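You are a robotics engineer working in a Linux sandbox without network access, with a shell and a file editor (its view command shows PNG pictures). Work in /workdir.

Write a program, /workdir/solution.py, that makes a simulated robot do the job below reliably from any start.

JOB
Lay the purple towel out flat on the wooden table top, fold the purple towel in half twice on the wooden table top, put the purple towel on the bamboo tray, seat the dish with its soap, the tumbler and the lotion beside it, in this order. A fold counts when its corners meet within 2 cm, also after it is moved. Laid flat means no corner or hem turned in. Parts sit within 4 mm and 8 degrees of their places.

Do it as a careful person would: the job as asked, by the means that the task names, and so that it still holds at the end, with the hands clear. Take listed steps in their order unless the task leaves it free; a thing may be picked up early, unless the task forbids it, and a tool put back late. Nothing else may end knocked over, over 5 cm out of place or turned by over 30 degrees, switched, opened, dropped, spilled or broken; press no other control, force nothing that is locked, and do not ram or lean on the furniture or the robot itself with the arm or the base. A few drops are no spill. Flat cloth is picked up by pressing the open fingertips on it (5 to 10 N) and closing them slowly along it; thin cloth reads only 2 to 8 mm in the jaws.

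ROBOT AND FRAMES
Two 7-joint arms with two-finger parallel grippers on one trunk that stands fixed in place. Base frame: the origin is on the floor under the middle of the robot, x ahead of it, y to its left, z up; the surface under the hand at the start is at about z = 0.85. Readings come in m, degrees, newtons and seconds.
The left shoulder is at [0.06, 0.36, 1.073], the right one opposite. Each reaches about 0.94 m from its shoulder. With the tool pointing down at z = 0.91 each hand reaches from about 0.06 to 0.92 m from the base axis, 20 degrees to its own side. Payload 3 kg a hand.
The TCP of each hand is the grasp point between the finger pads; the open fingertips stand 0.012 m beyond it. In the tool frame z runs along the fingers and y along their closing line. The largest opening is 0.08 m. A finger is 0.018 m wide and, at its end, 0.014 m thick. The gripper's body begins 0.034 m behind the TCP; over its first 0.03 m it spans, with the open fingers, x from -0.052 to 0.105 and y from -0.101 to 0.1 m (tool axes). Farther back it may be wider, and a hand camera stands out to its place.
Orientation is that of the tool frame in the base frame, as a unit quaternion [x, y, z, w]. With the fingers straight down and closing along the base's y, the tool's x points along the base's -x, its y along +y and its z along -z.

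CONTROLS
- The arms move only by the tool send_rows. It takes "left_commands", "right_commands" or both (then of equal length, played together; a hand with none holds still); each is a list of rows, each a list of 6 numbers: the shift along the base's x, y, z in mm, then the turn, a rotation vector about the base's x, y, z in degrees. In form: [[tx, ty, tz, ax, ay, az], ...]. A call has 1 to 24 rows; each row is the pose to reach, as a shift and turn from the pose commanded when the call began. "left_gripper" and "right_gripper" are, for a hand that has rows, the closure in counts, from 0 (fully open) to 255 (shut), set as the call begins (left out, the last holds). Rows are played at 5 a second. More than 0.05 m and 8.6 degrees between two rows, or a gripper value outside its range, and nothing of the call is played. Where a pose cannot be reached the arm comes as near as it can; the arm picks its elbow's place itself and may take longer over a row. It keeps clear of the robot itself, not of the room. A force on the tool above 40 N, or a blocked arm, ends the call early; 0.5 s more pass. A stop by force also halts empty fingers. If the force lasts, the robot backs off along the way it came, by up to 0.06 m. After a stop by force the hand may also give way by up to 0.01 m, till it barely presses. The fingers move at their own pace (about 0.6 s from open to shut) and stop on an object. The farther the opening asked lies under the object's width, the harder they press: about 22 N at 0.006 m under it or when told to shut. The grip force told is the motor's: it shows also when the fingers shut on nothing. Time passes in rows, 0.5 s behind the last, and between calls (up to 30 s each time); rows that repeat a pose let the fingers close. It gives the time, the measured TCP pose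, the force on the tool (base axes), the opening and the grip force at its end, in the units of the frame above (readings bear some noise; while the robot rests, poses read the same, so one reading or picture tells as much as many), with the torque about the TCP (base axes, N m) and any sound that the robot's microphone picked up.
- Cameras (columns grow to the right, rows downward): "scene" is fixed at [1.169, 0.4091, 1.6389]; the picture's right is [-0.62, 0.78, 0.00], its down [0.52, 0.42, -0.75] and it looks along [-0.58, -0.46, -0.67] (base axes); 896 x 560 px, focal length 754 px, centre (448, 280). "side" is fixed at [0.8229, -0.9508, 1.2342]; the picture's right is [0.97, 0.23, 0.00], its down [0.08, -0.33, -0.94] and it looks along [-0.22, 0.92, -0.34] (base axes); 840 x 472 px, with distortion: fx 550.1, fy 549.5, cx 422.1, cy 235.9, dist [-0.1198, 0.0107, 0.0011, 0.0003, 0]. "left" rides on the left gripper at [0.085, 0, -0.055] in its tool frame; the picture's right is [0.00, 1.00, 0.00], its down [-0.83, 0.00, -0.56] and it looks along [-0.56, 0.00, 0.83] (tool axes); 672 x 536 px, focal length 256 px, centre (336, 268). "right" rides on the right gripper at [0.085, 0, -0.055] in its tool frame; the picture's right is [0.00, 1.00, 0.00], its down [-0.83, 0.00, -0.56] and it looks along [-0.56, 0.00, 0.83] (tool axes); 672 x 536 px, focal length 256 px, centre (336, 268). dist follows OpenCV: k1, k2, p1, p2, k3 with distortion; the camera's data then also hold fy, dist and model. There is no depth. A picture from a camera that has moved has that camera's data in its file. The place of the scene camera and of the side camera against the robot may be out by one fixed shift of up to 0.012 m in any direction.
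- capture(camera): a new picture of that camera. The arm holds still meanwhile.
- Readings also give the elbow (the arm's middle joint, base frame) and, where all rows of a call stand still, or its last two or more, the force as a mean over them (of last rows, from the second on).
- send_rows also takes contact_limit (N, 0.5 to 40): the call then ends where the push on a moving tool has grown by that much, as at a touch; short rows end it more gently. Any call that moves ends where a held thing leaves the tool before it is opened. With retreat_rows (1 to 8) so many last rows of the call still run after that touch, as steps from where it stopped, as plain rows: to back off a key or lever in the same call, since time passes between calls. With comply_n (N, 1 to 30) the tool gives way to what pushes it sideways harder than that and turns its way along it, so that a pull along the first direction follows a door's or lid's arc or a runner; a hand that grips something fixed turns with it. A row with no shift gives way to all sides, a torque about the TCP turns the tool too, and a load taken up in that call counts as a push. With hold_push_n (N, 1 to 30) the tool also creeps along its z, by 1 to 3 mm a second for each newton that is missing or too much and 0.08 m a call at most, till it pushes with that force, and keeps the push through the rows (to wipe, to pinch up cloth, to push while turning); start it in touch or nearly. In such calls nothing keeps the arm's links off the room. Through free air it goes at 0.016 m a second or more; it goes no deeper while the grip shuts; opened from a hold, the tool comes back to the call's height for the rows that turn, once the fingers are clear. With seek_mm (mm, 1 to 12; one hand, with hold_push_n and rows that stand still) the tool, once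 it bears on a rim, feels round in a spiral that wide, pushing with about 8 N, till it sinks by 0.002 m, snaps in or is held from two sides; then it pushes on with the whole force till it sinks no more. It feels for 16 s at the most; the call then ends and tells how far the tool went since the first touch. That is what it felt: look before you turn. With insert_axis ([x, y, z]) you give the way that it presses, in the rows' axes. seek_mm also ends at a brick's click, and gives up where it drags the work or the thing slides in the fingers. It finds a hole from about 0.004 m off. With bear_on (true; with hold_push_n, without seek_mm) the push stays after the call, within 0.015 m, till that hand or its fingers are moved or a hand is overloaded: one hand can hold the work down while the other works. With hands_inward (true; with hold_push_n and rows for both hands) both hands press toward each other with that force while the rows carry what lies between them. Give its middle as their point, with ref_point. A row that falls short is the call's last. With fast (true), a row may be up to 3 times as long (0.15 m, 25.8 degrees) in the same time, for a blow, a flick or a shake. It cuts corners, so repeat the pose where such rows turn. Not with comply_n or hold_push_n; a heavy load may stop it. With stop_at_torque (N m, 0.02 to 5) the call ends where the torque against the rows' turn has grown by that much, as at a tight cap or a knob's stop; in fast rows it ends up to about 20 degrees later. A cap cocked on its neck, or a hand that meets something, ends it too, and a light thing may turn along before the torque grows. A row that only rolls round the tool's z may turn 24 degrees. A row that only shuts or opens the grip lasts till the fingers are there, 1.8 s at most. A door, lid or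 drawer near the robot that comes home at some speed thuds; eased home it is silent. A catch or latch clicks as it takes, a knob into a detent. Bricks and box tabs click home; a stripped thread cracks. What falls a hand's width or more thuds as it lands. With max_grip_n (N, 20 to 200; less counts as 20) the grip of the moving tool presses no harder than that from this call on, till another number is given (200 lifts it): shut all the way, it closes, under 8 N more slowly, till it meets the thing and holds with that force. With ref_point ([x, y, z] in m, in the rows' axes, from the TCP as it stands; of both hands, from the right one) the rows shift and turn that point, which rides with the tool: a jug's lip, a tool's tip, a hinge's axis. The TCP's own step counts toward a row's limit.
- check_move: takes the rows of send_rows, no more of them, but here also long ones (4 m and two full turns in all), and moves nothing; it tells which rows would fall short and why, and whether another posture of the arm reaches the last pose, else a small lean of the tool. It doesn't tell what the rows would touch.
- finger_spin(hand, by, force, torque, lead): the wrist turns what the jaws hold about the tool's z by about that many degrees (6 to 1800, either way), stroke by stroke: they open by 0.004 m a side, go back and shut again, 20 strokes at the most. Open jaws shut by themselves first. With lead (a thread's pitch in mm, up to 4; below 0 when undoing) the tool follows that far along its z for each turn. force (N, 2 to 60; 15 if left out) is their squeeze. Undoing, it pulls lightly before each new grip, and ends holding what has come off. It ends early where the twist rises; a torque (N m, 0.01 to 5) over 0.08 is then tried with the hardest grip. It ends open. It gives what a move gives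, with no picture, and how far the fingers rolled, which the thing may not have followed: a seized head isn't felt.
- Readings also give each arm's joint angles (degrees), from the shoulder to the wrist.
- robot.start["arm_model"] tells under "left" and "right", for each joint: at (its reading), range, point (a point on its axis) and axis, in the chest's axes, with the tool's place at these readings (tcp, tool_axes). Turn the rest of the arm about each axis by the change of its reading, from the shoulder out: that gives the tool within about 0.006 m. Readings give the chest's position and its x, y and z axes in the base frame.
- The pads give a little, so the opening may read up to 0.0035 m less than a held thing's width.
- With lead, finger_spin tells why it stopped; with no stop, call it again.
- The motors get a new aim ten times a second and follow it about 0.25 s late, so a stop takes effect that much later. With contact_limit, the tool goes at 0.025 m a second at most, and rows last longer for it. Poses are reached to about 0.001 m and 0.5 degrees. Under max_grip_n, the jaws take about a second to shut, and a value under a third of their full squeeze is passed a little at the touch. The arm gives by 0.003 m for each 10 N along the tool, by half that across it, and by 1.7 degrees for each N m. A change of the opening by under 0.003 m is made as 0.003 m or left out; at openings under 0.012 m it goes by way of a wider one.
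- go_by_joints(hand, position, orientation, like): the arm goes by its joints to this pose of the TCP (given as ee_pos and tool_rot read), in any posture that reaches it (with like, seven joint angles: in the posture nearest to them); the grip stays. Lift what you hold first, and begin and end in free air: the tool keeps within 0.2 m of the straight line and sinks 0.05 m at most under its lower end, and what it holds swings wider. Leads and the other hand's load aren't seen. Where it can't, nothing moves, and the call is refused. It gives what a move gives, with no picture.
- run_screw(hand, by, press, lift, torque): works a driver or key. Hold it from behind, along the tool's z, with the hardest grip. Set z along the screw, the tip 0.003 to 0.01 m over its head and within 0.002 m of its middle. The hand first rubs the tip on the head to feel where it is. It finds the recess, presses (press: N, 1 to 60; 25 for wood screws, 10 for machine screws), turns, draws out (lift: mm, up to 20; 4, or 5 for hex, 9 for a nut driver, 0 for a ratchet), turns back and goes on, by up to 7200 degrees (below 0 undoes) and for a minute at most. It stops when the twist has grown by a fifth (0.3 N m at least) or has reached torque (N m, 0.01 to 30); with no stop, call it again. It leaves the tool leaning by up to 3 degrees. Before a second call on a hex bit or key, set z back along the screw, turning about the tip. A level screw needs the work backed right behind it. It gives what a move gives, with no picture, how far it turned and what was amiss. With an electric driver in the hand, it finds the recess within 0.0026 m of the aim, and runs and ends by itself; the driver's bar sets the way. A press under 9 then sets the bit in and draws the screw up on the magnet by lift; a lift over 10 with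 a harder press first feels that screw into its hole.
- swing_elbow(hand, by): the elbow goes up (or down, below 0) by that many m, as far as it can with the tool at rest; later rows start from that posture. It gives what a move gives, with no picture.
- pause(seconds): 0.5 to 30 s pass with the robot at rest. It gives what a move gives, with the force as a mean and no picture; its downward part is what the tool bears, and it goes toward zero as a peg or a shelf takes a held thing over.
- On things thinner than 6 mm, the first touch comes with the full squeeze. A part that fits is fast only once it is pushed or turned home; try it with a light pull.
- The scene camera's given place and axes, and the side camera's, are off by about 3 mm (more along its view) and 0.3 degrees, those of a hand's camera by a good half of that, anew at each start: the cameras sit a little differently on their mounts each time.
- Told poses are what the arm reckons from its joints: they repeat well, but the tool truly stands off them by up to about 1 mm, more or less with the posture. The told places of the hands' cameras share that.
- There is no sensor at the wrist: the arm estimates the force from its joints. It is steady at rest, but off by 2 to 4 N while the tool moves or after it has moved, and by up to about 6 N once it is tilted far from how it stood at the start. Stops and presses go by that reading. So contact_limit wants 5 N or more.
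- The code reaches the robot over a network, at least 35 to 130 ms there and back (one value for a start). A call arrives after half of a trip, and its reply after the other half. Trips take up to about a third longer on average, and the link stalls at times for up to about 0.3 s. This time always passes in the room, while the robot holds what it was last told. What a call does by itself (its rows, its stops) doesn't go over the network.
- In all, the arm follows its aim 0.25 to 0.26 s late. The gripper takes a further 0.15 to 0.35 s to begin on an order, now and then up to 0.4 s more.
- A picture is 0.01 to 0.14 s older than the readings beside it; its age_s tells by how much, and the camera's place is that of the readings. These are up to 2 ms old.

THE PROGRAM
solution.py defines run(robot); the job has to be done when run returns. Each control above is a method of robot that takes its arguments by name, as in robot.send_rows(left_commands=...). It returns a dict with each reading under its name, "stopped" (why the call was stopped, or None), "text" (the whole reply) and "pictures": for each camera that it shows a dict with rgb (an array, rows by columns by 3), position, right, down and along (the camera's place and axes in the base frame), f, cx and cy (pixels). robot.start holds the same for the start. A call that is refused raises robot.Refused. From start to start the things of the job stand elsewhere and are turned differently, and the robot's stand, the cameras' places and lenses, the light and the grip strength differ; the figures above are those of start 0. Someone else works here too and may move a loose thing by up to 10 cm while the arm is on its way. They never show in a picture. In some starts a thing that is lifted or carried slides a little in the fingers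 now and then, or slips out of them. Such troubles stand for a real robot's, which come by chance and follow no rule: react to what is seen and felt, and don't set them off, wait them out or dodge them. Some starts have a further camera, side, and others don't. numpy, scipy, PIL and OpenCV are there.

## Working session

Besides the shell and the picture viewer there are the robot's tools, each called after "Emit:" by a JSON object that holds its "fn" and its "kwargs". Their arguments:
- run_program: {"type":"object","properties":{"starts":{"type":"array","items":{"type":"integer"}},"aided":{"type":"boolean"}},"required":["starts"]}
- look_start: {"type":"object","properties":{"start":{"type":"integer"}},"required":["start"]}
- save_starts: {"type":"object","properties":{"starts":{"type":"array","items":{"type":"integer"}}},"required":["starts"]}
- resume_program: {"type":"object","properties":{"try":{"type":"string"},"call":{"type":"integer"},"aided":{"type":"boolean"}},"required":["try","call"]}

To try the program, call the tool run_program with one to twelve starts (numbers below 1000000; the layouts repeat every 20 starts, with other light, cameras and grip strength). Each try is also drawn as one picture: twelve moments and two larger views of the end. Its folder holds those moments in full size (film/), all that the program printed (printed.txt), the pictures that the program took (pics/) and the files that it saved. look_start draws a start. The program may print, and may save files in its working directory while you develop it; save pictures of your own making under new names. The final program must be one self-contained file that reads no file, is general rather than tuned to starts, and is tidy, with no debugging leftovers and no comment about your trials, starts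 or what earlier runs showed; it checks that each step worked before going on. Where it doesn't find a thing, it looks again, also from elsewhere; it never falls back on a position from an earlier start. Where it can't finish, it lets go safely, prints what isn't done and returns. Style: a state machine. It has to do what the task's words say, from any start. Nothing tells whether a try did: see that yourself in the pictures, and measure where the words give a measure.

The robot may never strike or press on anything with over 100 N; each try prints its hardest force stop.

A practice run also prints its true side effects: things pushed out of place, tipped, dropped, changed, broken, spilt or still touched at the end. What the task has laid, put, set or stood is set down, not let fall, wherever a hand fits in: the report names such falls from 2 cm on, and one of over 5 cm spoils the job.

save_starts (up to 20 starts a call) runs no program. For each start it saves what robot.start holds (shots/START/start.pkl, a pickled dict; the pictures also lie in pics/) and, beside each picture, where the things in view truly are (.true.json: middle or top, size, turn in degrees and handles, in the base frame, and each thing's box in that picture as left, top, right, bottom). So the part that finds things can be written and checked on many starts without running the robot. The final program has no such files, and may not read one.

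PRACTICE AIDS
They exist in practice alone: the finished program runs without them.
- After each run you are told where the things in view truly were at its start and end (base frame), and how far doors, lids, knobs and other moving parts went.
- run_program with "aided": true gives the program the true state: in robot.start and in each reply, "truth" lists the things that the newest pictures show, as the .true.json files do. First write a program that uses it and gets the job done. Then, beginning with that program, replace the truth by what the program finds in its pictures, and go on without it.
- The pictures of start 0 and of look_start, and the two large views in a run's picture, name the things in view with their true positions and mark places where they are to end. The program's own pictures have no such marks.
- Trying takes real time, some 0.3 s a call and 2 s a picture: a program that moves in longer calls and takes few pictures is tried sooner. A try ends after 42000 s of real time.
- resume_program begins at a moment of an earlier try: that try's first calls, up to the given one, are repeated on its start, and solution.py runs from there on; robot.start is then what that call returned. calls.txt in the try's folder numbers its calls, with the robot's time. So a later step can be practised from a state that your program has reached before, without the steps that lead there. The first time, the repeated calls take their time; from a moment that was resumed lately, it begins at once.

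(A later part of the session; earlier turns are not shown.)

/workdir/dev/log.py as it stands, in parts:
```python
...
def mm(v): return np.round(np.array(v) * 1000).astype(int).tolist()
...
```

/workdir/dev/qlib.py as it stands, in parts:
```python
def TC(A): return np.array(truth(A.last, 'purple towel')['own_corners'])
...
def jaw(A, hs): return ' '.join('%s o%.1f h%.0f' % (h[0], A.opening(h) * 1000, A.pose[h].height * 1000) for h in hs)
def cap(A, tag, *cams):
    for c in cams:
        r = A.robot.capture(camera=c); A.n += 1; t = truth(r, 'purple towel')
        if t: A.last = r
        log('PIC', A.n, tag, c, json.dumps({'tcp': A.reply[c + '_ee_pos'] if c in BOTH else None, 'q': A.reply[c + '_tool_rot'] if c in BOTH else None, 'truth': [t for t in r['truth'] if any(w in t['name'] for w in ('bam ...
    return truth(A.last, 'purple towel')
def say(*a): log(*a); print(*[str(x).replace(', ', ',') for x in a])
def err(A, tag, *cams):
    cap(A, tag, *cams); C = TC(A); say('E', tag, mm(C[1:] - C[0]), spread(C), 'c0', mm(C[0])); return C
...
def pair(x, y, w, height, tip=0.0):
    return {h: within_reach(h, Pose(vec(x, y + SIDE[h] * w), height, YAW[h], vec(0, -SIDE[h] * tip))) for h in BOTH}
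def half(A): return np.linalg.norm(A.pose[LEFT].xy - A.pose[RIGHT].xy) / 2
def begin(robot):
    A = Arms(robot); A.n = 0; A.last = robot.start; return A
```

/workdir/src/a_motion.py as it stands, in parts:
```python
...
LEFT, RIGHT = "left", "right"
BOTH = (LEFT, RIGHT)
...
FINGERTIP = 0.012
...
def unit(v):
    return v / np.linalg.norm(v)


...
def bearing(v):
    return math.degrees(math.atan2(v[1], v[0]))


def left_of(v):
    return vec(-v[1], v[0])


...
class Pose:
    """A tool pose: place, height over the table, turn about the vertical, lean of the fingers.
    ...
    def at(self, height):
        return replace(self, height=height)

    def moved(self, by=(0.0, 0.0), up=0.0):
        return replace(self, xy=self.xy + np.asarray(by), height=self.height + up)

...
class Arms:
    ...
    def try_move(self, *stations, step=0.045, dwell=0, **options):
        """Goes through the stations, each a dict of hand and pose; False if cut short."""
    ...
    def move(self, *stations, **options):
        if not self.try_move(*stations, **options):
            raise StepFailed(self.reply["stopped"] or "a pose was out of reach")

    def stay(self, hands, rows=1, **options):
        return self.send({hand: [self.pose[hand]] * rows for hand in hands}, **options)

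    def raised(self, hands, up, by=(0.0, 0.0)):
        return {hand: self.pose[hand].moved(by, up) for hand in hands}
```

```bash
cd /workdir; cat dev/q2.py; cat dev/qlib.py; cat dev/mk.sh; cat dev/log.py
```

```text
def TC(A): return np.array(truth(A.last, 'purple towel')['own_corners'])
def spread(C): return int(1000 * max(np.linalg.norm((a - b)[:2]) for a in C for b in C))
def jaw(A, hs): return ' '.join('%s o%.1f h%.0f' % (h[0], A.opening(h) * 1000, A.pose[h].height * 1000) for h in hs)
def cap(A, tag, *cams):
    for c in cams:
        r = A.robot.capture(camera=c); A.n += 1; t = truth(r, 'purple towel')
        if t: A.last = r
        log('PIC', A.n, tag, c, json.dumps({'tcp': A.reply[c + '_ee_pos'] if c in BOTH else None, 'q': A.reply[c + '_tool_rot'] if c in BOTH else None, 'truth': [t for t in r['truth'] if any(w in t['name'] for w in ('bamboo', 'purple'))]}))
    return truth(A.last, 'purple towel')
def pinch(A, G, op, force=8, tag=''):
    A.move({h: p.at(max(0.06, p.height + 0.04)) for h, p in G.items()}, jaws=op)
    A.move({h: p.moved(up=FINGERTIP) for h, p in G.items()})
    A.stay(G, 4, hold_push_n=force); a = jaw(A, G)
    A.stay(G, 3, hold_push_n=force, jaws=0)
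    A.try_move(A.raised(G, 0.004), jaws=0)
    log('PINCH', tag, 't%.0f' % A.reply['time'], a, '|', jaw(A, G))
def unpinch(A, hs, op):
    A.stay(hs, 3, hold_push_n=4, jaws=op); A.move(A.raised(hs, 0.04))
YAW = {LEFT: -90, RIGHT: 90}; SIDE = {LEFT: 1, RIGHT: -1}
def pair(x, y, w, height, tip=0.0):
    return {h: within_reach(h, Pose(vec(x, y + SIDE[h] * w), height, YAW[h], vec(0, -SIDE[h] * tip))) for h in BOTH}
def half(A): return np.linalg.norm(A.pose[LEFT].xy - A.pose[RIGHT].xy) / 2
def run(robot):
    A = Arms(robot); A.n = 0; A.last = robot.start; sid = start_id(robot); log('start', sid)
    k = STARTS.index(sid)
    T = truth(robot.start, 'wooden table top')['top']; e = T[0] - 0.4; ty = T[1]
    yc = float(np.clip(0.0, ty + 0.28, ty + 0.31))
    A.move({LEFT: Pose(vec(0.5, 0.3), 0.3), RIGHT: Pose(vec(0.52, -0.28), 0.3)}); cap(A, 'V1', LEFT, RIGHT)
    C = TC(A); m = (C[1] + C[2])[:2] / 2
    A.move({LEFT: Pose(m + [0.0, 0], 0.15), RIGHT: Pose(vec(e + 0.1, ty + 0.1), 0.2, 90)}); cap(A, 'V2', LEFT, RIGHT)
    C = TC(A)
    if stretch(RIGHT, C[1, :2]) > 0.77:
        u = unit((C[2] - C[1])[:2]); g = (C[1] + C[2])[:2] / 2 + left_of(u) * 0.025; a = bearing(u) - 90
        A.move({LEFT: Pose(g, 0.06, a), RIGHT: Pose(vec(e + 0.1, ty - 0.0), 0.2, 90)}, jaws=0.04); A.move({LEFT: Pose(g, 0.036, a)}); A.stay([LEFT], 3, hold_push_n=6)
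        A.try_move({LEFT: Pose(vec(e + 0.11, yc + 0.05), A.pose[LEFT].height, 0)}, step=0.02, hold_push_n=6); A.move(A.raised([LEFT], 0.05))
        A.move({LEFT: Pose(vec(e + 0.13, yc + 0.05), 0.15)}, jaws=0.08); cap(A, 'SLID', LEFT); C = TC(A)
    u = unit((C[2] - C[1])[:2]); n = left_of(u); a = bearing(u) - 90
    G = {LEFT: Pose(C[2, :2] - u * 0.022 + n * 0.026, 0.016, a - 90), RIGHT: Pose(C[1, :2] + u * 0.022 + n * 0.022, 0.016, a + 90)}
    A.move({h: p.at(0.11) for h, p in G.items()}); cap(A, 'OVERHEM', LEFT, RIGHT)
    op, f = [(0.03, 5), (0.025, 8), (0.025, 5)][k % 3]
    for i in range(4):
        pinch(A, G, op, f, tag='hem %s' % ((op, f),)); A.move(A.raised(BOTH, 0.02)); log('  lifted', jaw(A, BOTH))
        if all(0.002 < A.opening(h) < 0.0063 for h in BOTH): break
        thick = max(A.opening(h) for h in BOTH) > 0.0063
        A.move(A.raised(BOTH, -0.02)); unpinch(A, BOTH, op); op += -0.004 if thick else 0.004; cap(A, 'UNP', LEFT); log('  moved', mm(TC(A) - C))
    w = half(A)
    A.move(A.raised(BOTH, 0.12), step=0.03)
    A.move(pair(e + 0.035, yc, w, 0.36), step=0.035, dwell=1); cap(A, 'HANG0', LEFT, RIGHT)
    end = pair(e + 0.335, yc, w, 0.022); roll = max(abs(p.lean[0]) for p in end.values())
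    end = {h: p.at(max(0.022, 0.016 + 0.102 * math.sin(math.radians(roll)) - 0.034 * math.cos(math.radians(roll)))) for h, p in end.items()}
    A.move(pair(e + 0.035, yc, w, 0.31), step=0.025)
    A.try_move(end, step=0.035); log('laid', jaw(A, BOTH), [np.round(p.lean).tolist() for p in A.pose.values()], mm(A.pose[RIGHT].point - end[RIGHT].point))
    A.stay(BOTH, jaws=0.035); A.move(A.raised(BOTH, 0.05, (-0.02, 0)))
    A.move(pair(e + 0.17, yc, 0.1, 0.19), jaws=0.08); t = cap(A, 'FLAT', LEFT, RIGHT, 'scene'); C = TC(A)
    log('FLAT', mm(C - [e, yc, TABLE_Z]), t['lies_open'], t['top_z'], 'sides', mm([np.linalg.norm(C[2] - C[3]), np.linalg.norm(C[1] - C[0])]))
    # fold 1
    ml, mr = (C[2] + C[3])[:2] / 2, (C[0] + C[1])[:2] / 2; u = unit(ml - mr); n = left_of(u); a = bearing(u) - 90; d1 = 0.001
    pinch(A, {LEFT: Pose(ml - u * 0.023 + n * d1, 0.004, a - 90), RIGHT: Pose(mr + u * 0.023 + n * d1, 0.004, a + 90)}, 0.045, tag='F1'); w = half(A)
    A.move(A.raised(BOTH, 0.12), pair(e + 0.12, yc, w, 0.21), pair(e - 0.05, yc, w, 0.21), step=0.035)
    A.move(pair(e - 0.05, yc, w, 0.16), step=0.025, dwell=1); cap(A, 'HANG1', LEFT); C = TC(A); log('HANG1', jaw(A, BOTH), mm(C[3] - C[2]), mm(C[0] - C[1]), mm(C[:, 2] - TABLE_Z))
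    A.move(pair(e + 0.055, yc, w, 0.155), pair(e + 0.215, yc, w, 0.022), step=0.02)
    A.stay(BOTH, jaws=0.06); A.move(A.raised(BOTH, 0.07, (0.01, 0)))
    A.move(pair(e + 0.125, yc, 0.1, 0.16), jaws=0.08); t = cap(A, 'FOLD1', LEFT, RIGHT); C = TC(A)
    log('ERR1 top-bottom', mm(C[3] - C[2]), mm(C[0] - C[1]), 'at', mm(C[2] - [e, yc, TABLE_Z]), mm(C[1] - [e, yc, TABLE_Z]), t['top_z'])
    # turn
    cl, cr = (C[2] + C[3])[:2] / 2, (C[0] + C[1])[:2] / 2; u = unit(cl - cr); a = bearing(u) - 90; g = (cl + cr) / 2 - left_of(u) * 0.085
    A.move({LEFT: Pose(g, 0.08, a - 180), RIGHT: Pose(vec(e + 0.1, yc - 0.33), 0.18, 90)}); A.move({LEFT: Pose(g, 0.024, a - 180)}); A.stay([LEFT], 4, hold_push_n=5); z = A.pose[LEFT].height
    y2 = ty + 0.235
    A.try_move({LEFT: Pose(vec(e + 0.185, ty + 0.305), z, -155)}, {LEFT: Pose(vec(e + 0.185, ty + 0.305), z, -115)}, {LEFT: Pose(vec(e + 0.165, y2), z, -87)}, step=0.015, hold_push_n=5)
    A.move(A.raised([LEFT], 0.06))
    A.move(pair(e + 0.165, y2, 0.085, 0.15)); t = cap(A, 'TURNED', LEFT, RIGHT); C = TC(A)
    far, near = (C[0] + C[1])[:2] / 2, (C[2] + C[3])[:2] / 2; n = unit(far - near); u = left_of(n); a = bearing(n)
    log('ERRT', mm(C[3] - C[2]), mm(C[0] - C[1]), 'angle %.1f' % a, mm((far + near) / 2 + u * 0.085 - [e + 0.165, y2]))
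    op, d2, tip = 0.06, -0.002, 8; zlay = k % 2; far_in = [0.148, 0.162, 0.148][k // 2 % 3]
    for i in range(3):
        C = TC(A); g = C.mean(0)[:2] - n * d2
        if zlay: g = C[3, :2] + n * 0.042
        G = {LEFT: Pose(g + u * far_in, 0.009, a - 90, -u * tip), RIGHT: Pose(g + u * 0.022, 0.009, a + 90, u * tip)}
        pinch(A, G, op, 9, 'F2 %s' % ((zlay, op, far_in),))
        if min(A.opening(h) for h in BOTH) > 0.0062: break
        unpinch(A, BOTH, op); cap(A, 'UNP', LEFT); op += 0.005
    w = half(A)
    if not zlay:
        A.move(A.raised(BOTH, 0.1), pair(e + 0.14, y2, w, 0.18, tip), pair(e - 0.06, y2, w, 0.18, tip), step=0.03)
        A.move(pair(e - 0.06, y2, w, 0.128, tip), step=0.02, dwell=1); cap(A, 'HANG2', LEFT); C = TC(A); log('HANG2', jaw(A, BOTH), mm(C[[1, 0, 3]] - C[2]), mm(C[:, 2] - TABLE_Z))
        A.move(pair(e + 0.05, y2, w, 0.122, tip), pair(e + 0.19, y2, w, 0.032, tip), step=0.02)
    else:
        held = C[2, :2] - G[RIGHT].xy
        A.move(pair(e + 0.12, y2, w, 0.28, tip), pair(e - 0.06, y2, w, 0.28, tip), step=0.03)
        A.move(pair(e - 0.06, y2, w, 0.225, tip), step=0.02, dwell=1); cap(A, 'HANG2', LEFT); C = TC(A); log('HANG2', jaw(A, BOTH), mm(C - A.pose[RIGHT].point))
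        A.move(pair(e + 0.06, y2, w, 0.215, tip), pair(e + 0.21, y2, w, 0.10, tip), step=0.02); cap(A, 'HALF2', RIGHT); C = TC(A); log('HALF2', mm(C - [e, y2, TABLE_Z]))
        to = C[1, :2] - held + [-0.004, 0]; lead = vec([0, 0, 15][k // 2 % 3], 0)
        end = {h: replace(p, lean=p.lean + lead) for h, p in pair(to[0], to[1] + w, w, [0.036, 0.046, 0.04][k // 2 % 3], tip).items()}
        A.move({h: p.moved((0.02, 0), 0.025) for h, p in end.items()}, step=0.02); A.move(end, step=0.01); log('  endZ', mm(to - [e, y2]))
    cap(A, 'LAID2', LEFT, RIGHT); C = TC(A); log('LAID2', mm(C[[1, 0, 3]] - C[2]))
    A.stay(BOTH, jaws=0.075); A.move(A.raised(BOTH, 0.07, (0.01 * (not zlay), 0)))
    A.move(pair(e + 0.12, y2, 0.085, 0.15), jaws=0.08); t = cap(A, 'FOLD2', LEFT, RIGHT, 'scene'); C = TC(A); order = np.array([0, 1, 2, 3])
    log('ERR2', order.tolist(), mm(C[order] - C[order[0]]), spread(C), 'corner', mm(C.mean(0) - [e, y2, TABLE_Z]), 'centre', mm(np.array(t['centre']) - [e, y2, TABLE_Z]), t['top_z'])
    # transfer
    bay = np.array(truth(robot.start, 'bamboo guest tray')['centre'][:2]) + [0, 0.0535]
    A.move({LEFT: Pose(vec(e + 0.15, y2 + 0.22), 0.15, -90)})
    for rep in range(2):
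        var = (k // 2 + rep * 3) % 6; C = TC(A); d = [0.052, 0.06][var % 2]; off = 0.02
        n, u = (vec(1, 0), vec(0, 1)) if rep == 0 else (vec(0, 1), vec(-1, 0)); floor = 0.006 * rep
        ends = sorted(C[:, :2] @ n); g = n * (np.mean(ends[2:]) + d) + u * (np.mean(C[:, :2] @ u) + 0.089 - off); yaw = 90 + 90 * rep
        A.move({RIGHT: within_reach(RIGHT, Pose(g, 0.1, yaw))})
        pinch(A, {RIGHT: within_reach(RIGHT, Pose(g, 0.022 + floor, yaw))}, 0.08, 10, 'T %d' % var); cap(A, 'TP', RIGHT); C1 = TC(A); log('  PINCHED', mm(C1 - C1[0]))
        tail = 0.15 - d
        A.move({RIGHT: within_reach(RIGHT, Pose(g + n * 0.03, tail + 0.06, yaw))}, step=0.02)
        def P(y, h): return {RIGHT: within_reach(RIGHT, Pose(bay + [off, y], h, 180))}
        A.move({**P(0.085, tail + 0.06), LEFT: within_reach(LEFT, Pose(vec(e + 0.22, ty + 0.36), 0.15, -90))}, step=0.03, dwell=1); cap(A, 'HANG3', LEFT, RIGHT); C1 = TC(A); log('  HANG3', jaw(A, [RIGHT]), mm(C1 - A.pose[RIGHT].point))
        yend = 0.075 - tail; over = [0, 0.012, 0][var // 2]
        A.try_move(P(0.085, tail + 0.03), P(0.035, tail + 0.0), P(yend - over, 0.058), step=0.015)
        A.try_move(P(yend, 0.04), step=0.006); cap(A, 'DOWN3', RIGHT); C1 = TC(A); log('  DOWN3', jaw(A, [RIGHT]), mm(C1 - A.pose[RIGHT].point))
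        if var < 4: A.stay([RIGHT], 3, hold_push_n=4); A.stay([RIGHT], 3, hold_push_n=4, jaws=0.08)
        else: A.stay([RIGHT], jaws=0.08)
        A.move(A.raised([RIGHT], 0.06)); A.move({RIGHT: within_reach(RIGHT, Pose(bay + [0.0, 0], 0.15, 180))}); t = cap(A, 'TRAY', RIGHT, 'scene'); C = TC(A)
        D = C - C[0]; log('ERR3', rep, var, mm(np.c_[D[:, 1], -D[:, 0], D[:, 2]]), spread(C), 'corner', mm(C.mean(0)[:2] - bay), 'centre', mm(np.array(t['centre'][:2]) - bay), t['top_z'], 't%.0f' % A.reply['time'])


def TC(A): return np.array(truth(A.last, 'purple towel')['own_corners'])
def spread(C): return int(round(1000 * max(np.linalg.norm((a - b)[:2]) for a in C for b in C)))
def jaw(A, hs): return ' '.join('%s o%.1f h%.0f' % (h[0], A.opening(h) * 1000, A.pose[h].height * 1000) for h in hs)
def cap(A, tag, *cams):
    for c in cams:
        r = A.robot.capture(camera=c); A.n += 1; t = truth(r, 'purple towel')
        if t: A.last = r
        log('PIC', A.n, tag, c, json.dumps({'tcp': A.reply[c + '_ee_pos'] if c in BOTH else None, 'q': A.reply[c + '_tool_rot'] if c in BOTH else None, 'truth': [t for t in r['truth'] if any(w in t['name'] for w in ('bamboo', 'purple'))]}))
    return truth(A.last, 'purple towel')
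def say(*a): log(*a); print(*[str(x).replace(', ', ',') for x in a])
def err(A, tag, *cams):
    cap(A, tag, *cams); C = TC(A); say('E', tag, mm(C[1:] - C[0]), spread(C), 'c0', mm(C[0])); return C
def pinch(A, G, op, force=8, tag=''):
    A.move({h: p.at(max(0.06, p.height + 0.04)) for h, p in G.items()}, jaws=op)
    A.move({h: p.moved(up=FINGERTIP) for h, p in G.items()})
    A.stay(G, 4, hold_push_n=force); a = jaw(A, G)
    A.stay(G, 3, hold_push_n=force, jaws=0)
    A.try_move(A.raised(G, 0.004), jaws=0)
    log('PINCH', tag, 't%.0f' % A.reply['time'], a, '|', jaw(A, G))
def unpinch(A, hs, op):
    A.stay(hs, 3, hold_push_n=4, jaws=op); A.move(A.raised(hs, 0.04))
YAW = {LEFT: -90, RIGHT: 90}; SIDE = {LEFT: 1, RIGHT: -1}
def pair(x, y, w, height, tip=0.0):
    return {h: within_reach(h, Pose(vec(x, y + SIDE[h] * w), height, YAW[h], vec(0, -SIDE[h] * tip))) for h in BOTH}
def half(A): return np.linalg.norm(A.pose[LEFT].xy - A.pose[RIGHT].xy) / 2
def begin(robot):
    A = Arms(robot); A.n = 0; A.last = robot.start; return A
mk () 
{ 
    ( echo "import json";
    echo "STARTS = $1";
    shift;
    cat src/a_motion.py dev/log.py dev/idmap.py "$@" ) > solution.py;
    python -c "import ast;ast.parse(open('solution.py').read())"
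}


def log(*a):
    with open('log.txt', 'a') as f: f.write(' '.join(str(x) for x in a) + '\n')
def mm(v): return np.round(np.array(v) * 1000).astype(int).tolist()
def m1(v): return np.round(np.array(v) * 1000, 1).tolist()
def truth(r, name):
    for t in r.get('truth', []):
        if t['name'] == name: return t
_send = Arms.send
def _logged(self, rows, jaws=None, **o):
    ok = _send(self, rows, jaws, **o)
    if not ok: log('   !!', 't%.0f' % self.reply['time'], (self.reply['stopped'] or '')[:90], [l[:200] for l in self.reply['text'].split('\n') if 'out of reach' in l])
    return ok
Arms.send = _logged
```

```bash
cd /workdir; grep -v PIC runs/012_start2/log.txt; sed -n 50,70p runs/012_start2/calls.txt | cut -c1-200; grep 'PIC' runs/012_start2/log.txt | grep FOLD2 | head -1 | cut -c1-2500
```

```text
start 2
PINCH hem (0.03, 5) t18 l o29.3 h25 r o29.6 h27 | l o4.7 h27 r o4.3 h28
  lifted l o4.7 h46 r o4.3 h48
laid l o4.7 h22 r o4.3 h22 [[0.0, -0.0], [0.0, 0.0]] [0, 0, 0]
FLAT [[50, -156, 3], [358, -141, 5], [373, 143, 5], [18, 140, 3]] 0.96 0.878 sides [355, 308]
PINCH F1 t41 l o44.9 h16 r o44.9 h16 | l o4.7 h16 r o4.3 h17
HANG1 l o4.7 h160 r o4.3 h161 [-9, -3, -1] [-15, -5, -3] [-17, -14, -17, -18]
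ERR1 top-bottom [-3, -4, 6] [-8, -3, 5] at [39, 144, 3] [46, -147, 3] 0.875
ERRT [5, -4, 6] [3, -7, 5] angle -1.1 [1, 2]
PINCH F2 (0, 0.06, 0.148) t77 l o60.1 h20 r o59.7 h19 | l o12.1 h20 r o10.5 h21
HANG2 l o11.3 h129 r o9.7 h128 [[16, 9, -2], [23, -5, 7], [-1, -6, 23]] [-14, -23, -21, 2]
LAID2 [[6, 10, -2], [21, -6, -6], [18, -8, 8]]
ERR2 [0, 1, 2, 3] [[0, 0, 0], [-15, 16, 4], [-21, 7, 7], [-4, -2, 14]] 22 corner [37, -76, 9] centre [112, 4, 12] 0.878
PINCH T 3 t101 r o80.0 h26 | r o19.5 h27
  PINCHED [[0, 0, 0], [-14, 18, 5], [-21, 8, 8], [-10, 4, 18]]
  HANG3 r o16.4 h149 [[75, -20, -47], [58, -22, -57], [70, -28, -52], [69, -42, -24]]
  DOWN3 r o16.0 h44 [[77, -14, -34], [60, -12, -36], [69, -35, -35], [65, -52, -10]]
ERR3 0 3 [[0, 0, 0], [2, 17, -1], [-16, 5, 0], [-51, 4, 8]] 54 corner [91, -45] centre [11, -17] 0.909 t116
PINCH T 0 t125 r o80.0 h39 | r o10.1 h39
  PINCHED [[0, 0, 0], [-17, -10, 0], [-5, -28, 0], [-1, -47, 20]]
  HANG3 r o8.2 h158 [[78, -30, -80], [68, -25, -96], [76, -40, -98], [68, -48, -81]]
  DOWN3 r o7.4 h45 [[81, 39, -25], [67, 57, -31], [78, 51, -35], [71, 16, -36]]
ERR3 1 0 [[0, 0, 0], [18, 16, -3], [12, 5, -8], [-24, 10, -8]] 42 corner [93, 54] centre [12, 26] 0.911 t138
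50 70.8 s send_rows
51 71.8 s send_rows
52 73.3 s send_rows
53 76.5 s send_rows
54 77.3 s send_rows
55 80.8 s send_rows
56 82.2 s send_rows
57 82.3 s capture
58 86.0 s send_rows
59 86.1 s capture
60 86.3 s capture
61 88.0 s send_rows
62 89.0 s send_rows
63 90.3 s send_rows
64 90.4 s capture
65 90.6 s capture
66 90.7 s capture
67 92.2 s send_rows
68 93.4 s send_rows
69 94.5 s send_rows
70 95.5 s send_rows
PIC 20 FOLD2 left {"tcp": [0.5055, 0.0203, 0.9988], "q": [0.708, 0.707, -0.002, 0.003], "truth": [{"name": "purple towel", "centre": [0.497, -0.061, 0.862], "corners": [[0.411, -0.139, 0.86], [0.568, -0.15, 0.866], [0.576, 0.022, 0.864], [0.42, 0.03, 0.871]], "top_z": 0.878, "own_corners": [[0.432, -0.146, 0.853], [0.417, -0.13, 0.857], [0.411, -0.139, 0.86], [0.428, -0.148, 0.867]], "lies_open": 0.28}, {"name": "bamboo tray", "top": [0.665, -0.316, 0.856], "size": [0.21, 0.236], "yaw": -90.0}, {"name": "bamboo guest tray", "centre": [0.665, -0.37, 0.863], "size": [0.33, 0.25, 0.026], "yaw": -90.0, "tilt": 0, "foot_top_z": [0.85, 0.876]}]}
```

```bash
cd /workdir; sed -n 40,56p runs/012_start2/calls.txt | cut -c1-100; ls runs/012_start2/pics | grep png | tr '\n' ' '; cat dev/mont.py; cat dev/crop.py; for d in runs/012_start*; do echo $d $(grep -E '^(ERRT|HANG2|ERR2)' $d/log.txt | cut -c1-110); done
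```

```text
40 55.5 s capture
41 55.7 s capture
42 58.7 s send_rows
43 59.8 s send_rows
44 61.3 s send_rows
45 64.9 s send_rows
46 66.0 s send_rows
47 68.5 s send_rows
48 68.7 s capture
49 68.8 s capture
50 70.8 s send_rows
51 71.8 s send_rows
52 73.3 s send_rows
53 76.5 s send_rows
54 77.3 s send_rows
55 80.8 s send_rows
56 82.2 s send_rows
000_left.png 000_right.png 000_scene.png 000_side.png 002_left.png 003_right.png 006_left.png 007_right.png 009_left.png 010_right.png 022_left.png 023_right.png 030_left.png 031_right.png 032_scene.png 042_left.png 048_left.png 049_right.png 058_left.png 059_right.png 070_left.png 072_left.png 073_right.png 078_left.png 079_right.png 080_scene.png 089_right.png 093_left.png 094_right.png 098_right.png 104_right.png 105_scene.png 113_right.png 116_left.png 117_right.png 121_right.png 126_right.png 128_scene.png import sys,cv2,numpy as np
def mont(ims,cols,w=None,labels=None):
    out=[]
    for k,im in enumerate(ims):
        if isinstance(im,str): im=cv2.imread(im)
        if im is None: im=np.zeros((100,100,3),np.uint8)
        if im.ndim==2: im=cv2.cvtColor(im,cv2.COLOR_GRAY2BGR)
        if w: im=cv2.resize(im,(w,int(im.shape[0]*w/im.shape[1])),interpolation=cv2.INTER_AREA if w<im.shape[1] else cv2.INTER_CUBIC)
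        im=im.copy()
        if labels: 
            cv2.putText(im,str(labels[k]),(4,18),0,0.55,(0,0,0),3);cv2.putText(im,str(labels[k]),(4,18),0,0.55,(0,255,255),1)
        out.append(im)
    H=max(i.shape[0] for i in out);W=max(i.shape[1] for i in out)
    rows=(len(out)+cols-1)//cols
    M=np.zeros((H*rows,W*cols,3),np.uint8)
    for k,im in enumerate(out):
        M[k//cols*H:k//cols*H+im.shape[0],k%cols*W:k%cols*W+im.shape[1]]=im
    return M
if __name__=='__main__':
    o,cols,w=sys.argv[1],int(sys.argv[2]),int(sys.argv[3])
    fs=sys.argv[4:]
    cv2.imwrite(o,mont(fs,cols,w,['/'.join(f.split('/')[-3::2]) for f in fs]))
import sys,cv2; sys.path.insert(0,'dev')
from mont import mont
o,cols,w=sys.argv[1],int(sys.argv[2]),int(sys.argv[3]); x0,y0,x1,y1=map(int,sys.argv[4].split(','))
fs=sys.argv[5:]
cv2.imwrite(o,mont([cv2.imread(f)[y0:y1,x0:x1] for f in fs],cols,w,['/'.join(f.split('/')[-3::2])[4:-4] for f in fs]))
runs/012_start0 ERRT [7, -4, 6] [8, -8, 5] angle -1.0 [-1, 1] HANG2 l o11.2 h225 r o9.2 h226 [[-11, -29, -245], [-13, -7, -253], [-12, -18, -43], [-17, -21, -23]] ERR2 [0, 1, 2, 3] [[0, 0, 0], [-13, 24, 6], [39, 23, 11], [13, 22, 13]] 52 corner [43, -75, 11] centre [96, 8,
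runs/012_start12
runs/012_start13 ERRT [6, -4, 6] [7, -5, 5] angle -0.9 [0, 3] HANG2 l o9.6 h225 r o8.7 h225 [[-17, -32, -237], [-17, -6, -253], [-12, -18, -41], [-17, -18, -27]] ERR2 [0, 1, 2, 3] [[0, 0, 0], [-21, 31, 5], [23, 32, 11], [0, 29, 11]] 44 corner [37, -78, 10] centre [86, 6,
runs/012_start14
runs/012_start16 ERRT [6, -5, 5] [8, -4, 4] angle -0.5 [0, 2] HANG2 l o11.5 h225 r o11.2 h225 [[-16, -27, -243], [-17, -4, -255], [-14, -18, -41], [-15, -20, -25]] ERR2 [0, 1, 2, 3] [[0, 0, 0], [-18, 26, 6], [39, 29, 11], [16, 25, 12]] 57 corner [44, -69, 10] centre [92, 14
runs/012_start17 ERRT [14, -5, 6] [17, 7, 3] angle -2.1 [-1, 4] HANG2 l o8.7 h129 r o8.1 h129 [[7, -10, 16], [16, -6, 16], [-24, -3, 31]] [-6, -6, -22, 9] ERR2 [0, 1, 2, 3] [[0, 0, 0], [-23, 6, 2], [-44, 18, 0], [-22, 7, 11]] 47 corner [53, -87, 6] centre [125, -6,
runs/012_start18
runs/012_start2 ERRT [5, -4, 6] [3, -7, 5] angle -1.1 [1, 2] HANG2 l o11.3 h129 r o9.7 h128 [[16, 9, -2], [23, -5, 7], [-1, -6, 23]] [-14, -23, -21, 2] ERR2 [0, 1, 2, 3] [[0, 0, 0], [-15, 16, 4], [-21, 7, 7], [-4, -2, 14]] 22 corner [37, -76, 9] centre [112, 4,
runs/012_start3
runs/012_start5 ERRT [7, -3, 6] [8, -7, 5] angle -1.6 [-1, 2] HANG2 l o10.5 h225 r o8.7 h225 [[-20, -37, -236], [-20, -17, -249], [-8, -20, -38], [-18, -20, -23]] ERR2 [0, 1, 2, 3] [[0, 0, 0], [-19, 25, 6], [24, 25, 11], [-10, 22, 13]] 43 corner [41, -89, 11] centre [93, -
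runs/012_start7
runs/012_start9 ERRT [9, -5, 5] [10, -5, 4] angle -0.8 [0, 2] HANG2 l o9.4 h128 r o8.4 h128 [[14, 6, 1], [18, -7, 10], [-3, -9, 27]] [-12, -21, -22, 5] ERR2 [0, 1, 2, 3] [[0, 0, 0], [-13, 16, 4], [-23, 11, 7], [-3, 0, 15]] 25 corner [40, -78, 9] centre [116, 1,
```

```bash
cd /workdir; python dev/mont.py pics/m.png 3 560 runs/012_start2/pics/{058_left,059_right,070_left,073_right,078_left,079_right}.png
```

```text
(no output)
```

View /workdir/pics/m.png

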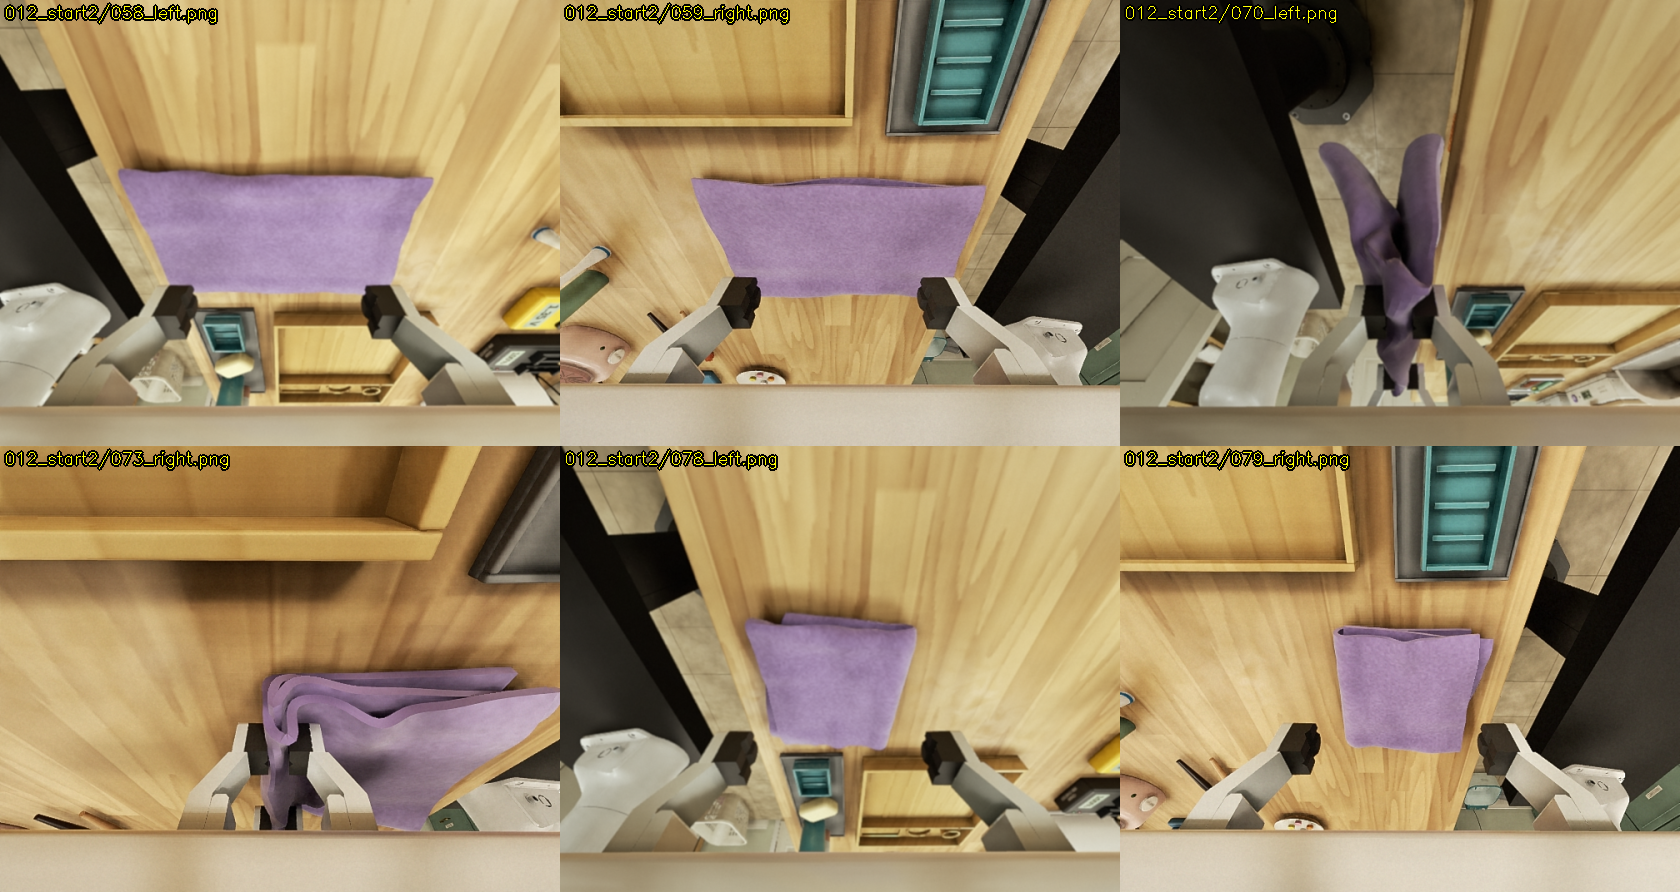

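```bash
cd /workdir; cat >> dev/qlib.py <<'EOF'
def strip(A, tag, *cams):
    cap(A, tag, *cams); C = TC(A); say('S', tag, 'near', mm(C[3] - C[2]), 'far', mm(C[0] - C[1]), 'len', mm([np.linalg.norm(C[1] - C[2]), np.linalg.norm(C[0] - C[3])]), jaw(A, BOTH)); return C
def f2(A, e, y2, op=0.06, force=9, d2=-0.002, tip=8, far_in=0.148, near_in=0.022, stages=(), lay=True, close_force=None):
    C = strip(A, 'T0', LEFT)
    far, near = (C[0] + C[1])[:2] / 2, (C[2] + C[3])[:2] / 2; n = unit(far - near); u = left_of(n); a = bearing(n)
    g = C.mean(0)[:2] - n * d2
    G = {LEFT: Pose(g + u * far_in, 0.009, a - 90, -u * tip), RIGHT: Pose(g + u * near_in, 0.009, a + 90, u * tip)}
    A.move({h: p.at(0.06) for h, p in G.items()}, jaws=op)
    A.move({h: p.moved(up=FINGERTIP) for h, p in G.items()})
    A.stay(G, 4, hold_push_n=force)
    if stages: strip(A, 'pressed', RIGHT)
    for s in stages: A.stay(G, 2, hold_push_n=close_force or force, jaws=s); strip(A, 'at %g' % s, RIGHT)
    A.stay(G, 3, hold_push_n=close_force or force, jaws=0); strip(A, 'shut', RIGHT)
    A.try_move(A.raised(G, 0.004), jaws=0)
    if lay: drape2(A, e, y2, tip)
def drape2(A, e, y2, tip=8, look=True):
    w = half(A)
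    A.move(A.raised(BOTH, 0.1), pair(e + 0.14, y2, w, 0.18, tip), pair(e - 0.06, y2, w, 0.18, tip), step=0.03)
    A.move(pair(e - 0.06, y2, w, 0.128, tip), step=0.02, dwell=1); strip(A, 'HANG2', RIGHT)
    A.move(pair(e + 0.05, y2, w, 0.122, tip), pair(e + 0.19, y2, w, 0.032, tip), step=0.02); err(A, 'LAID2', RIGHT)
    A.stay(BOTH, jaws=0.075); A.move(A.raised(BOTH, 0.07, (0.01, 0)))
    A.move(pair(e + 0.12, y2, 0.085, 0.15), jaws=0.08); return err(A, 'FOLD2', RIGHT)
EOF
cat > dev/r.py <<'EOF'
def run(robot):
    A = begin(robot); e, y2 = 0.385, -0.065
    f2(A, e, y2, stages=(0.045, 0.03, 0.02))
EOF
source dev/mk.sh; mk "[]" dev/qlib.py dev/r.py
```

```text
(no output)
```

Emit:
{"fn": "resume_program", "kwargs": {"try": "012_start2", "call": 47, "aided": true}}

```text
start 2: the program ran to its end; ended at 96 s after 23 calls; force stops 0; side effects: none; picture: runs/013_start2/film.png
truly, at the start (base frame, m): purple towel middle [0.507, 0.228, 0.862], its own corners [[0.495, 0.086, 0.853], [0.501, 0.082, 0.871], [0.569, 0.357, 0.877], [0.498, 0.378, 0.853]], 31% lying open; wooden table top top [0.785, -0.3, 0.85], turned -90.0 degrees; bamboo tray top [0.665, -0.316, 0.856], turned -90.0 degrees; ribbed soap dish middle [0.46, -0.247, 0.864], turned 1.0 degrees; guest soap middle [0.462, -0.351, 0.867], turned -54.0 degrees; teal tumbler middle [0.447, -0.441, 0.894], turned 179.0 degrees; guest lotion bottle middle [0.465, -0.499, 0.894], turned -89.0 degrees; guest goods tray middle [0.462, -0.359, 0.854], turned -89.0 degrees; worn brush head middle [0.898, 0.0, 1.043], turned -90.0 degrees; bamboo guest tray middle [0.665, -0.37, 0.863], turned -90.0 degrees; toothbrush button middle [0.885, 0.0, 0.95], slid to -0.0 (shut 0.0,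 open 0.003); foundation brush middle [0.81, 0.157, 0.857], turned 87.0 degrees; electric toothbrush middle [0.9, 0.0, 0.925], turned -90.0 degrees; powder brush middle [0.85, 0.157, 0.86], turned 94.0 degrees; new brush head middle [0.862, -0.05, 0.892], turned 90.0 degrees; pink tablet middle [0.73, 0.314, 0.857], turned 90.0 degrees
truly, at the end (base frame, m): purple towel middle [0.501, -0.063, 0.862], its own corners [[0.436, -0.148, 0.853], [0.421, -0.131, 0.857], [0.415, -0.141, 0.859], [0.43, -0.148, 0.868]], 28% lying open; wooden table top top [0.785, -0.3, 0.85], turned -90.0 degrees; bamboo tray top [0.665, -0.316, 0.856], turned -90.0 degrees; ribbed soap dish middle [0.46, -0.247, 0.864], turned 1.0 degrees; guest soap middle [0.462, -0.351, 0.867], turned -54.0 degrees; teal tumbler middle [0.447, -0.441, 0.894], turned 179.0 degrees; guest lotion bottle middle [0.465, -0.499, 0.894], turned -89.0 degrees; guest goods tray middle [0.462, -0.359, 0.854], turned -89.0 degrees; bamboo guest tray middle [0.665, -0.37, 0.863], turned -90.0 degrees; foundation brush middle [0.81, 0.157, 0.857], turned 87.0 degrees; new brush head middle [0.862, -0.05, 0.892], turned 90.0 degrees; worn brush head middle [0.898, 0.0, 1.043], turned -90.0 degrees; pink tablet middle [0.73, 0.314, 0.857], turned 90.0 degrees; powder brush middle [0.85, 0.157, 0.86], turned 94.0 degrees; orange tablet middle [0.709, 0.335, 0.857], turned 90.0 degrees; electric toothbrush middle [0.9, 0.0, 0.925], turned -90.0 degrees
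truly, parts that move: toothbrush button slides from 0 (shut) to 3 (open) mm: -0 at the start, -0 to -0 on the way, -0 at the end
S T0 near [5,-4,6] far [3,-7,5] len [296,294] l o80.0 h151 r o80.0 h151
S pressed near [4,-4,6] far [2,-7,5] len [296,294] l o60.1 h19 r o59.7 h19
S at 0.045 near [4,-4,6] far [2,-7,5] len [279,277] l o43.3 h19 r o43.7 h19
S at 0.03 near [5,-4,6] far [2,-7,5] len [267,264] l o28.5 h19 r o29.3 h19
S at 0.02 near [5,-4,6] far [3,-7,5] len [256,254] l o20.3 h19 r o21.1 h19
S shut near [10,-3,6] far [1,-7,5] len [255,246] l o12.1 h19 r o12.1 h20
S HANG2 near [-4,-2,23] far [5,-13,11] len [13,20] l o10.5 h129 r o9.7 h129
E LAID2 [[-16,16,4],[-22,6,6],[-6,1,14]] 23 c0 [464,-153,853]
E FOLD2 [[-15,17,4],[-21,7,6],[-6,0,15]] 23 c0 [436,-148,853]
```

```bash
cd /workdir; python - <<'EOF'
import re
s=open('dev/qlib.py').read()
s=s.replace("lay=True, close_force=None):","lay=True, close_force=None, shut=0):")
s=s.replace("hold_push_n=close_force or force, jaws=0); strip(A, 'shut', RIGHT)\n    A.try_move(A.raised(G, 0.004), jaws=0)","hold_push_n=close_force or force, jaws=shut); strip(A, 'shut', RIGHT); say('grip', A.reply['left_grasp_force'], A.reply['right_grasp_force'])\n    if not shut: A.try_move(A.raised(G, 0.004), jaws=0)")
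open('dev/qlib.py','w').write(s)
EOF
cat > dev/r.py <<'EOF'
def run(robot):
    A = begin(robot); e, y2 = 0.385, -0.065
    f2(A, e, y2, shut=0.018)
EOF
source dev/mk.sh; mk "[]" dev/qlib.py dev/r.py; python dev/crop.py pics/m.png 4 420 186,150,486,470 $(ls runs/013_start2/pics/*_right.png | tail -8)
```

```text
(no output)
```

Emit:
{"fn": "resume_program", "kwargs": {"try": "012_start2", "call": 47, "aided": true}}

```text
start 2: the program ran to its end; ended at 90 s after 15 calls; force stops 0; side effects: none; picture: runs/014_start2/film.png
truly, at the start (base frame, m): purple towel middle [0.507, 0.228, 0.862], its own corners [[0.495, 0.086, 0.853], [0.501, 0.082, 0.871], [0.569, 0.357, 0.877], [0.498, 0.378, 0.853]], 31% lying open; wooden table top top [0.785, -0.3, 0.85], turned -90.0 degrees; bamboo tray top [0.665, -0.316, 0.856], turned -90.0 degrees; ribbed soap dish middle [0.46, -0.247, 0.864], turned 1.0 degrees; guest soap middle [0.462, -0.351, 0.867], turned -54.0 degrees; teal tumbler middle [0.447, -0.441, 0.894], turned 179.0 degrees; guest lotion bottle middle [0.465, -0.499, 0.894], turned -89.0 degrees; guest goods tray middle [0.462, -0.359, 0.854], turned -89.0 degrees; worn brush head middle [0.898, 0.0, 1.043], turned -90.0 degrees; bamboo guest tray middle [0.665, -0.37, 0.863], turned -90.0 degrees; toothbrush button middle [0.885, 0.0, 0.95], slid to -0.0 (shut 0.0, open 0.003); foundation brush middle [0.81, 0.157, 0.857], turned 87.0 degrees; electric toothbrush middle [0.9, 0.0, 0.925], turned -90.0 degrees; powder brush middle [0.85, 0.157, 0.86], turned 94.0 degrees; new brush head middle [0.862, -0.05, 0.892], turned 90.0 degrees; pink tablet middle [0.73, 0.314, 0.857], turned 90.0 degrees
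truly, at the end (base frame, m): purple towel middle [0.492, -0.063, 0.862], its own corners [[0.427, -0.148, 0.853], [0.412, -0.133, 0.858], [0.408, -0.143, 0.86], [0.425, -0.153, 0.866]], 29% lying open; wooden table top top [0.785, -0.3, 0.85], turned -90.0 degrees; bamboo tray top [0.665, -0.316, 0.856], turned -90.0 degrees; ribbed soap dish middle [0.46, -0.247, 0.864], turned 1.0 degrees; guest soap middle [0.462, -0.351, 0.867], turned -54.0 degrees; teal tumbler middle [0.447, -0.441, 0.894], turned 179.0 degrees; guest lotion bottle middle [0.465, -0.499, 0.894], turned -89.0 degrees; guest goods tray middle [0.462, -0.359, 0.854], turned -89.0 degrees; bamboo guest tray middle [0.665, -0.37, 0.863], turned -90.0 degrees; foundation brush middle [0.81, 0.157, 0.857], turned 87.0 degrees; new brush head middle [0.862, -0.05, 0.892], turned 90.0 degrees; worn brush head middle [0.898, 0.0, 1.043], turned -90.0 degrees; pink tablet middle [0.73, 0.314, 0.857], turned 90.0 degrees; powder brush middle [0.85, 0.157, 0.86], turned 94.0 degrees; orange tablet middle [0.709, 0.335, 0.857], turned 90.0 degrees; electric toothbrush middle [0.9, 0.0, 0.925], turned -90.0 degrees
truly, parts that move: toothbrush button slides from 0 (shut) to 3 (open) mm: -0 at the start, -0 to -0 on the way, -0 at the end
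S T0 near [5,-4,6] far [3,-7,5] len [296,294] l o80.0 h151 r o80.0 h151
S shut near [9,-4,6] far [2,-6,5] len [259,252] l o15.6 h20 r o15.2 h20
grip 3.5 3.4
S HANG2 near [-2,-8,22] far [4,-13,8] len [18,26] l o17.9 h128 r o17.5 h128
E LAID2 [[-15,15,5],[-19,4,7],[-2,-5,13]] 24 c0 [454,-152,853]
E FOLD2 [[-15,15,5],[-19,5,7],[-2,-5,13]] 24 c0 [427,-148,853]
```

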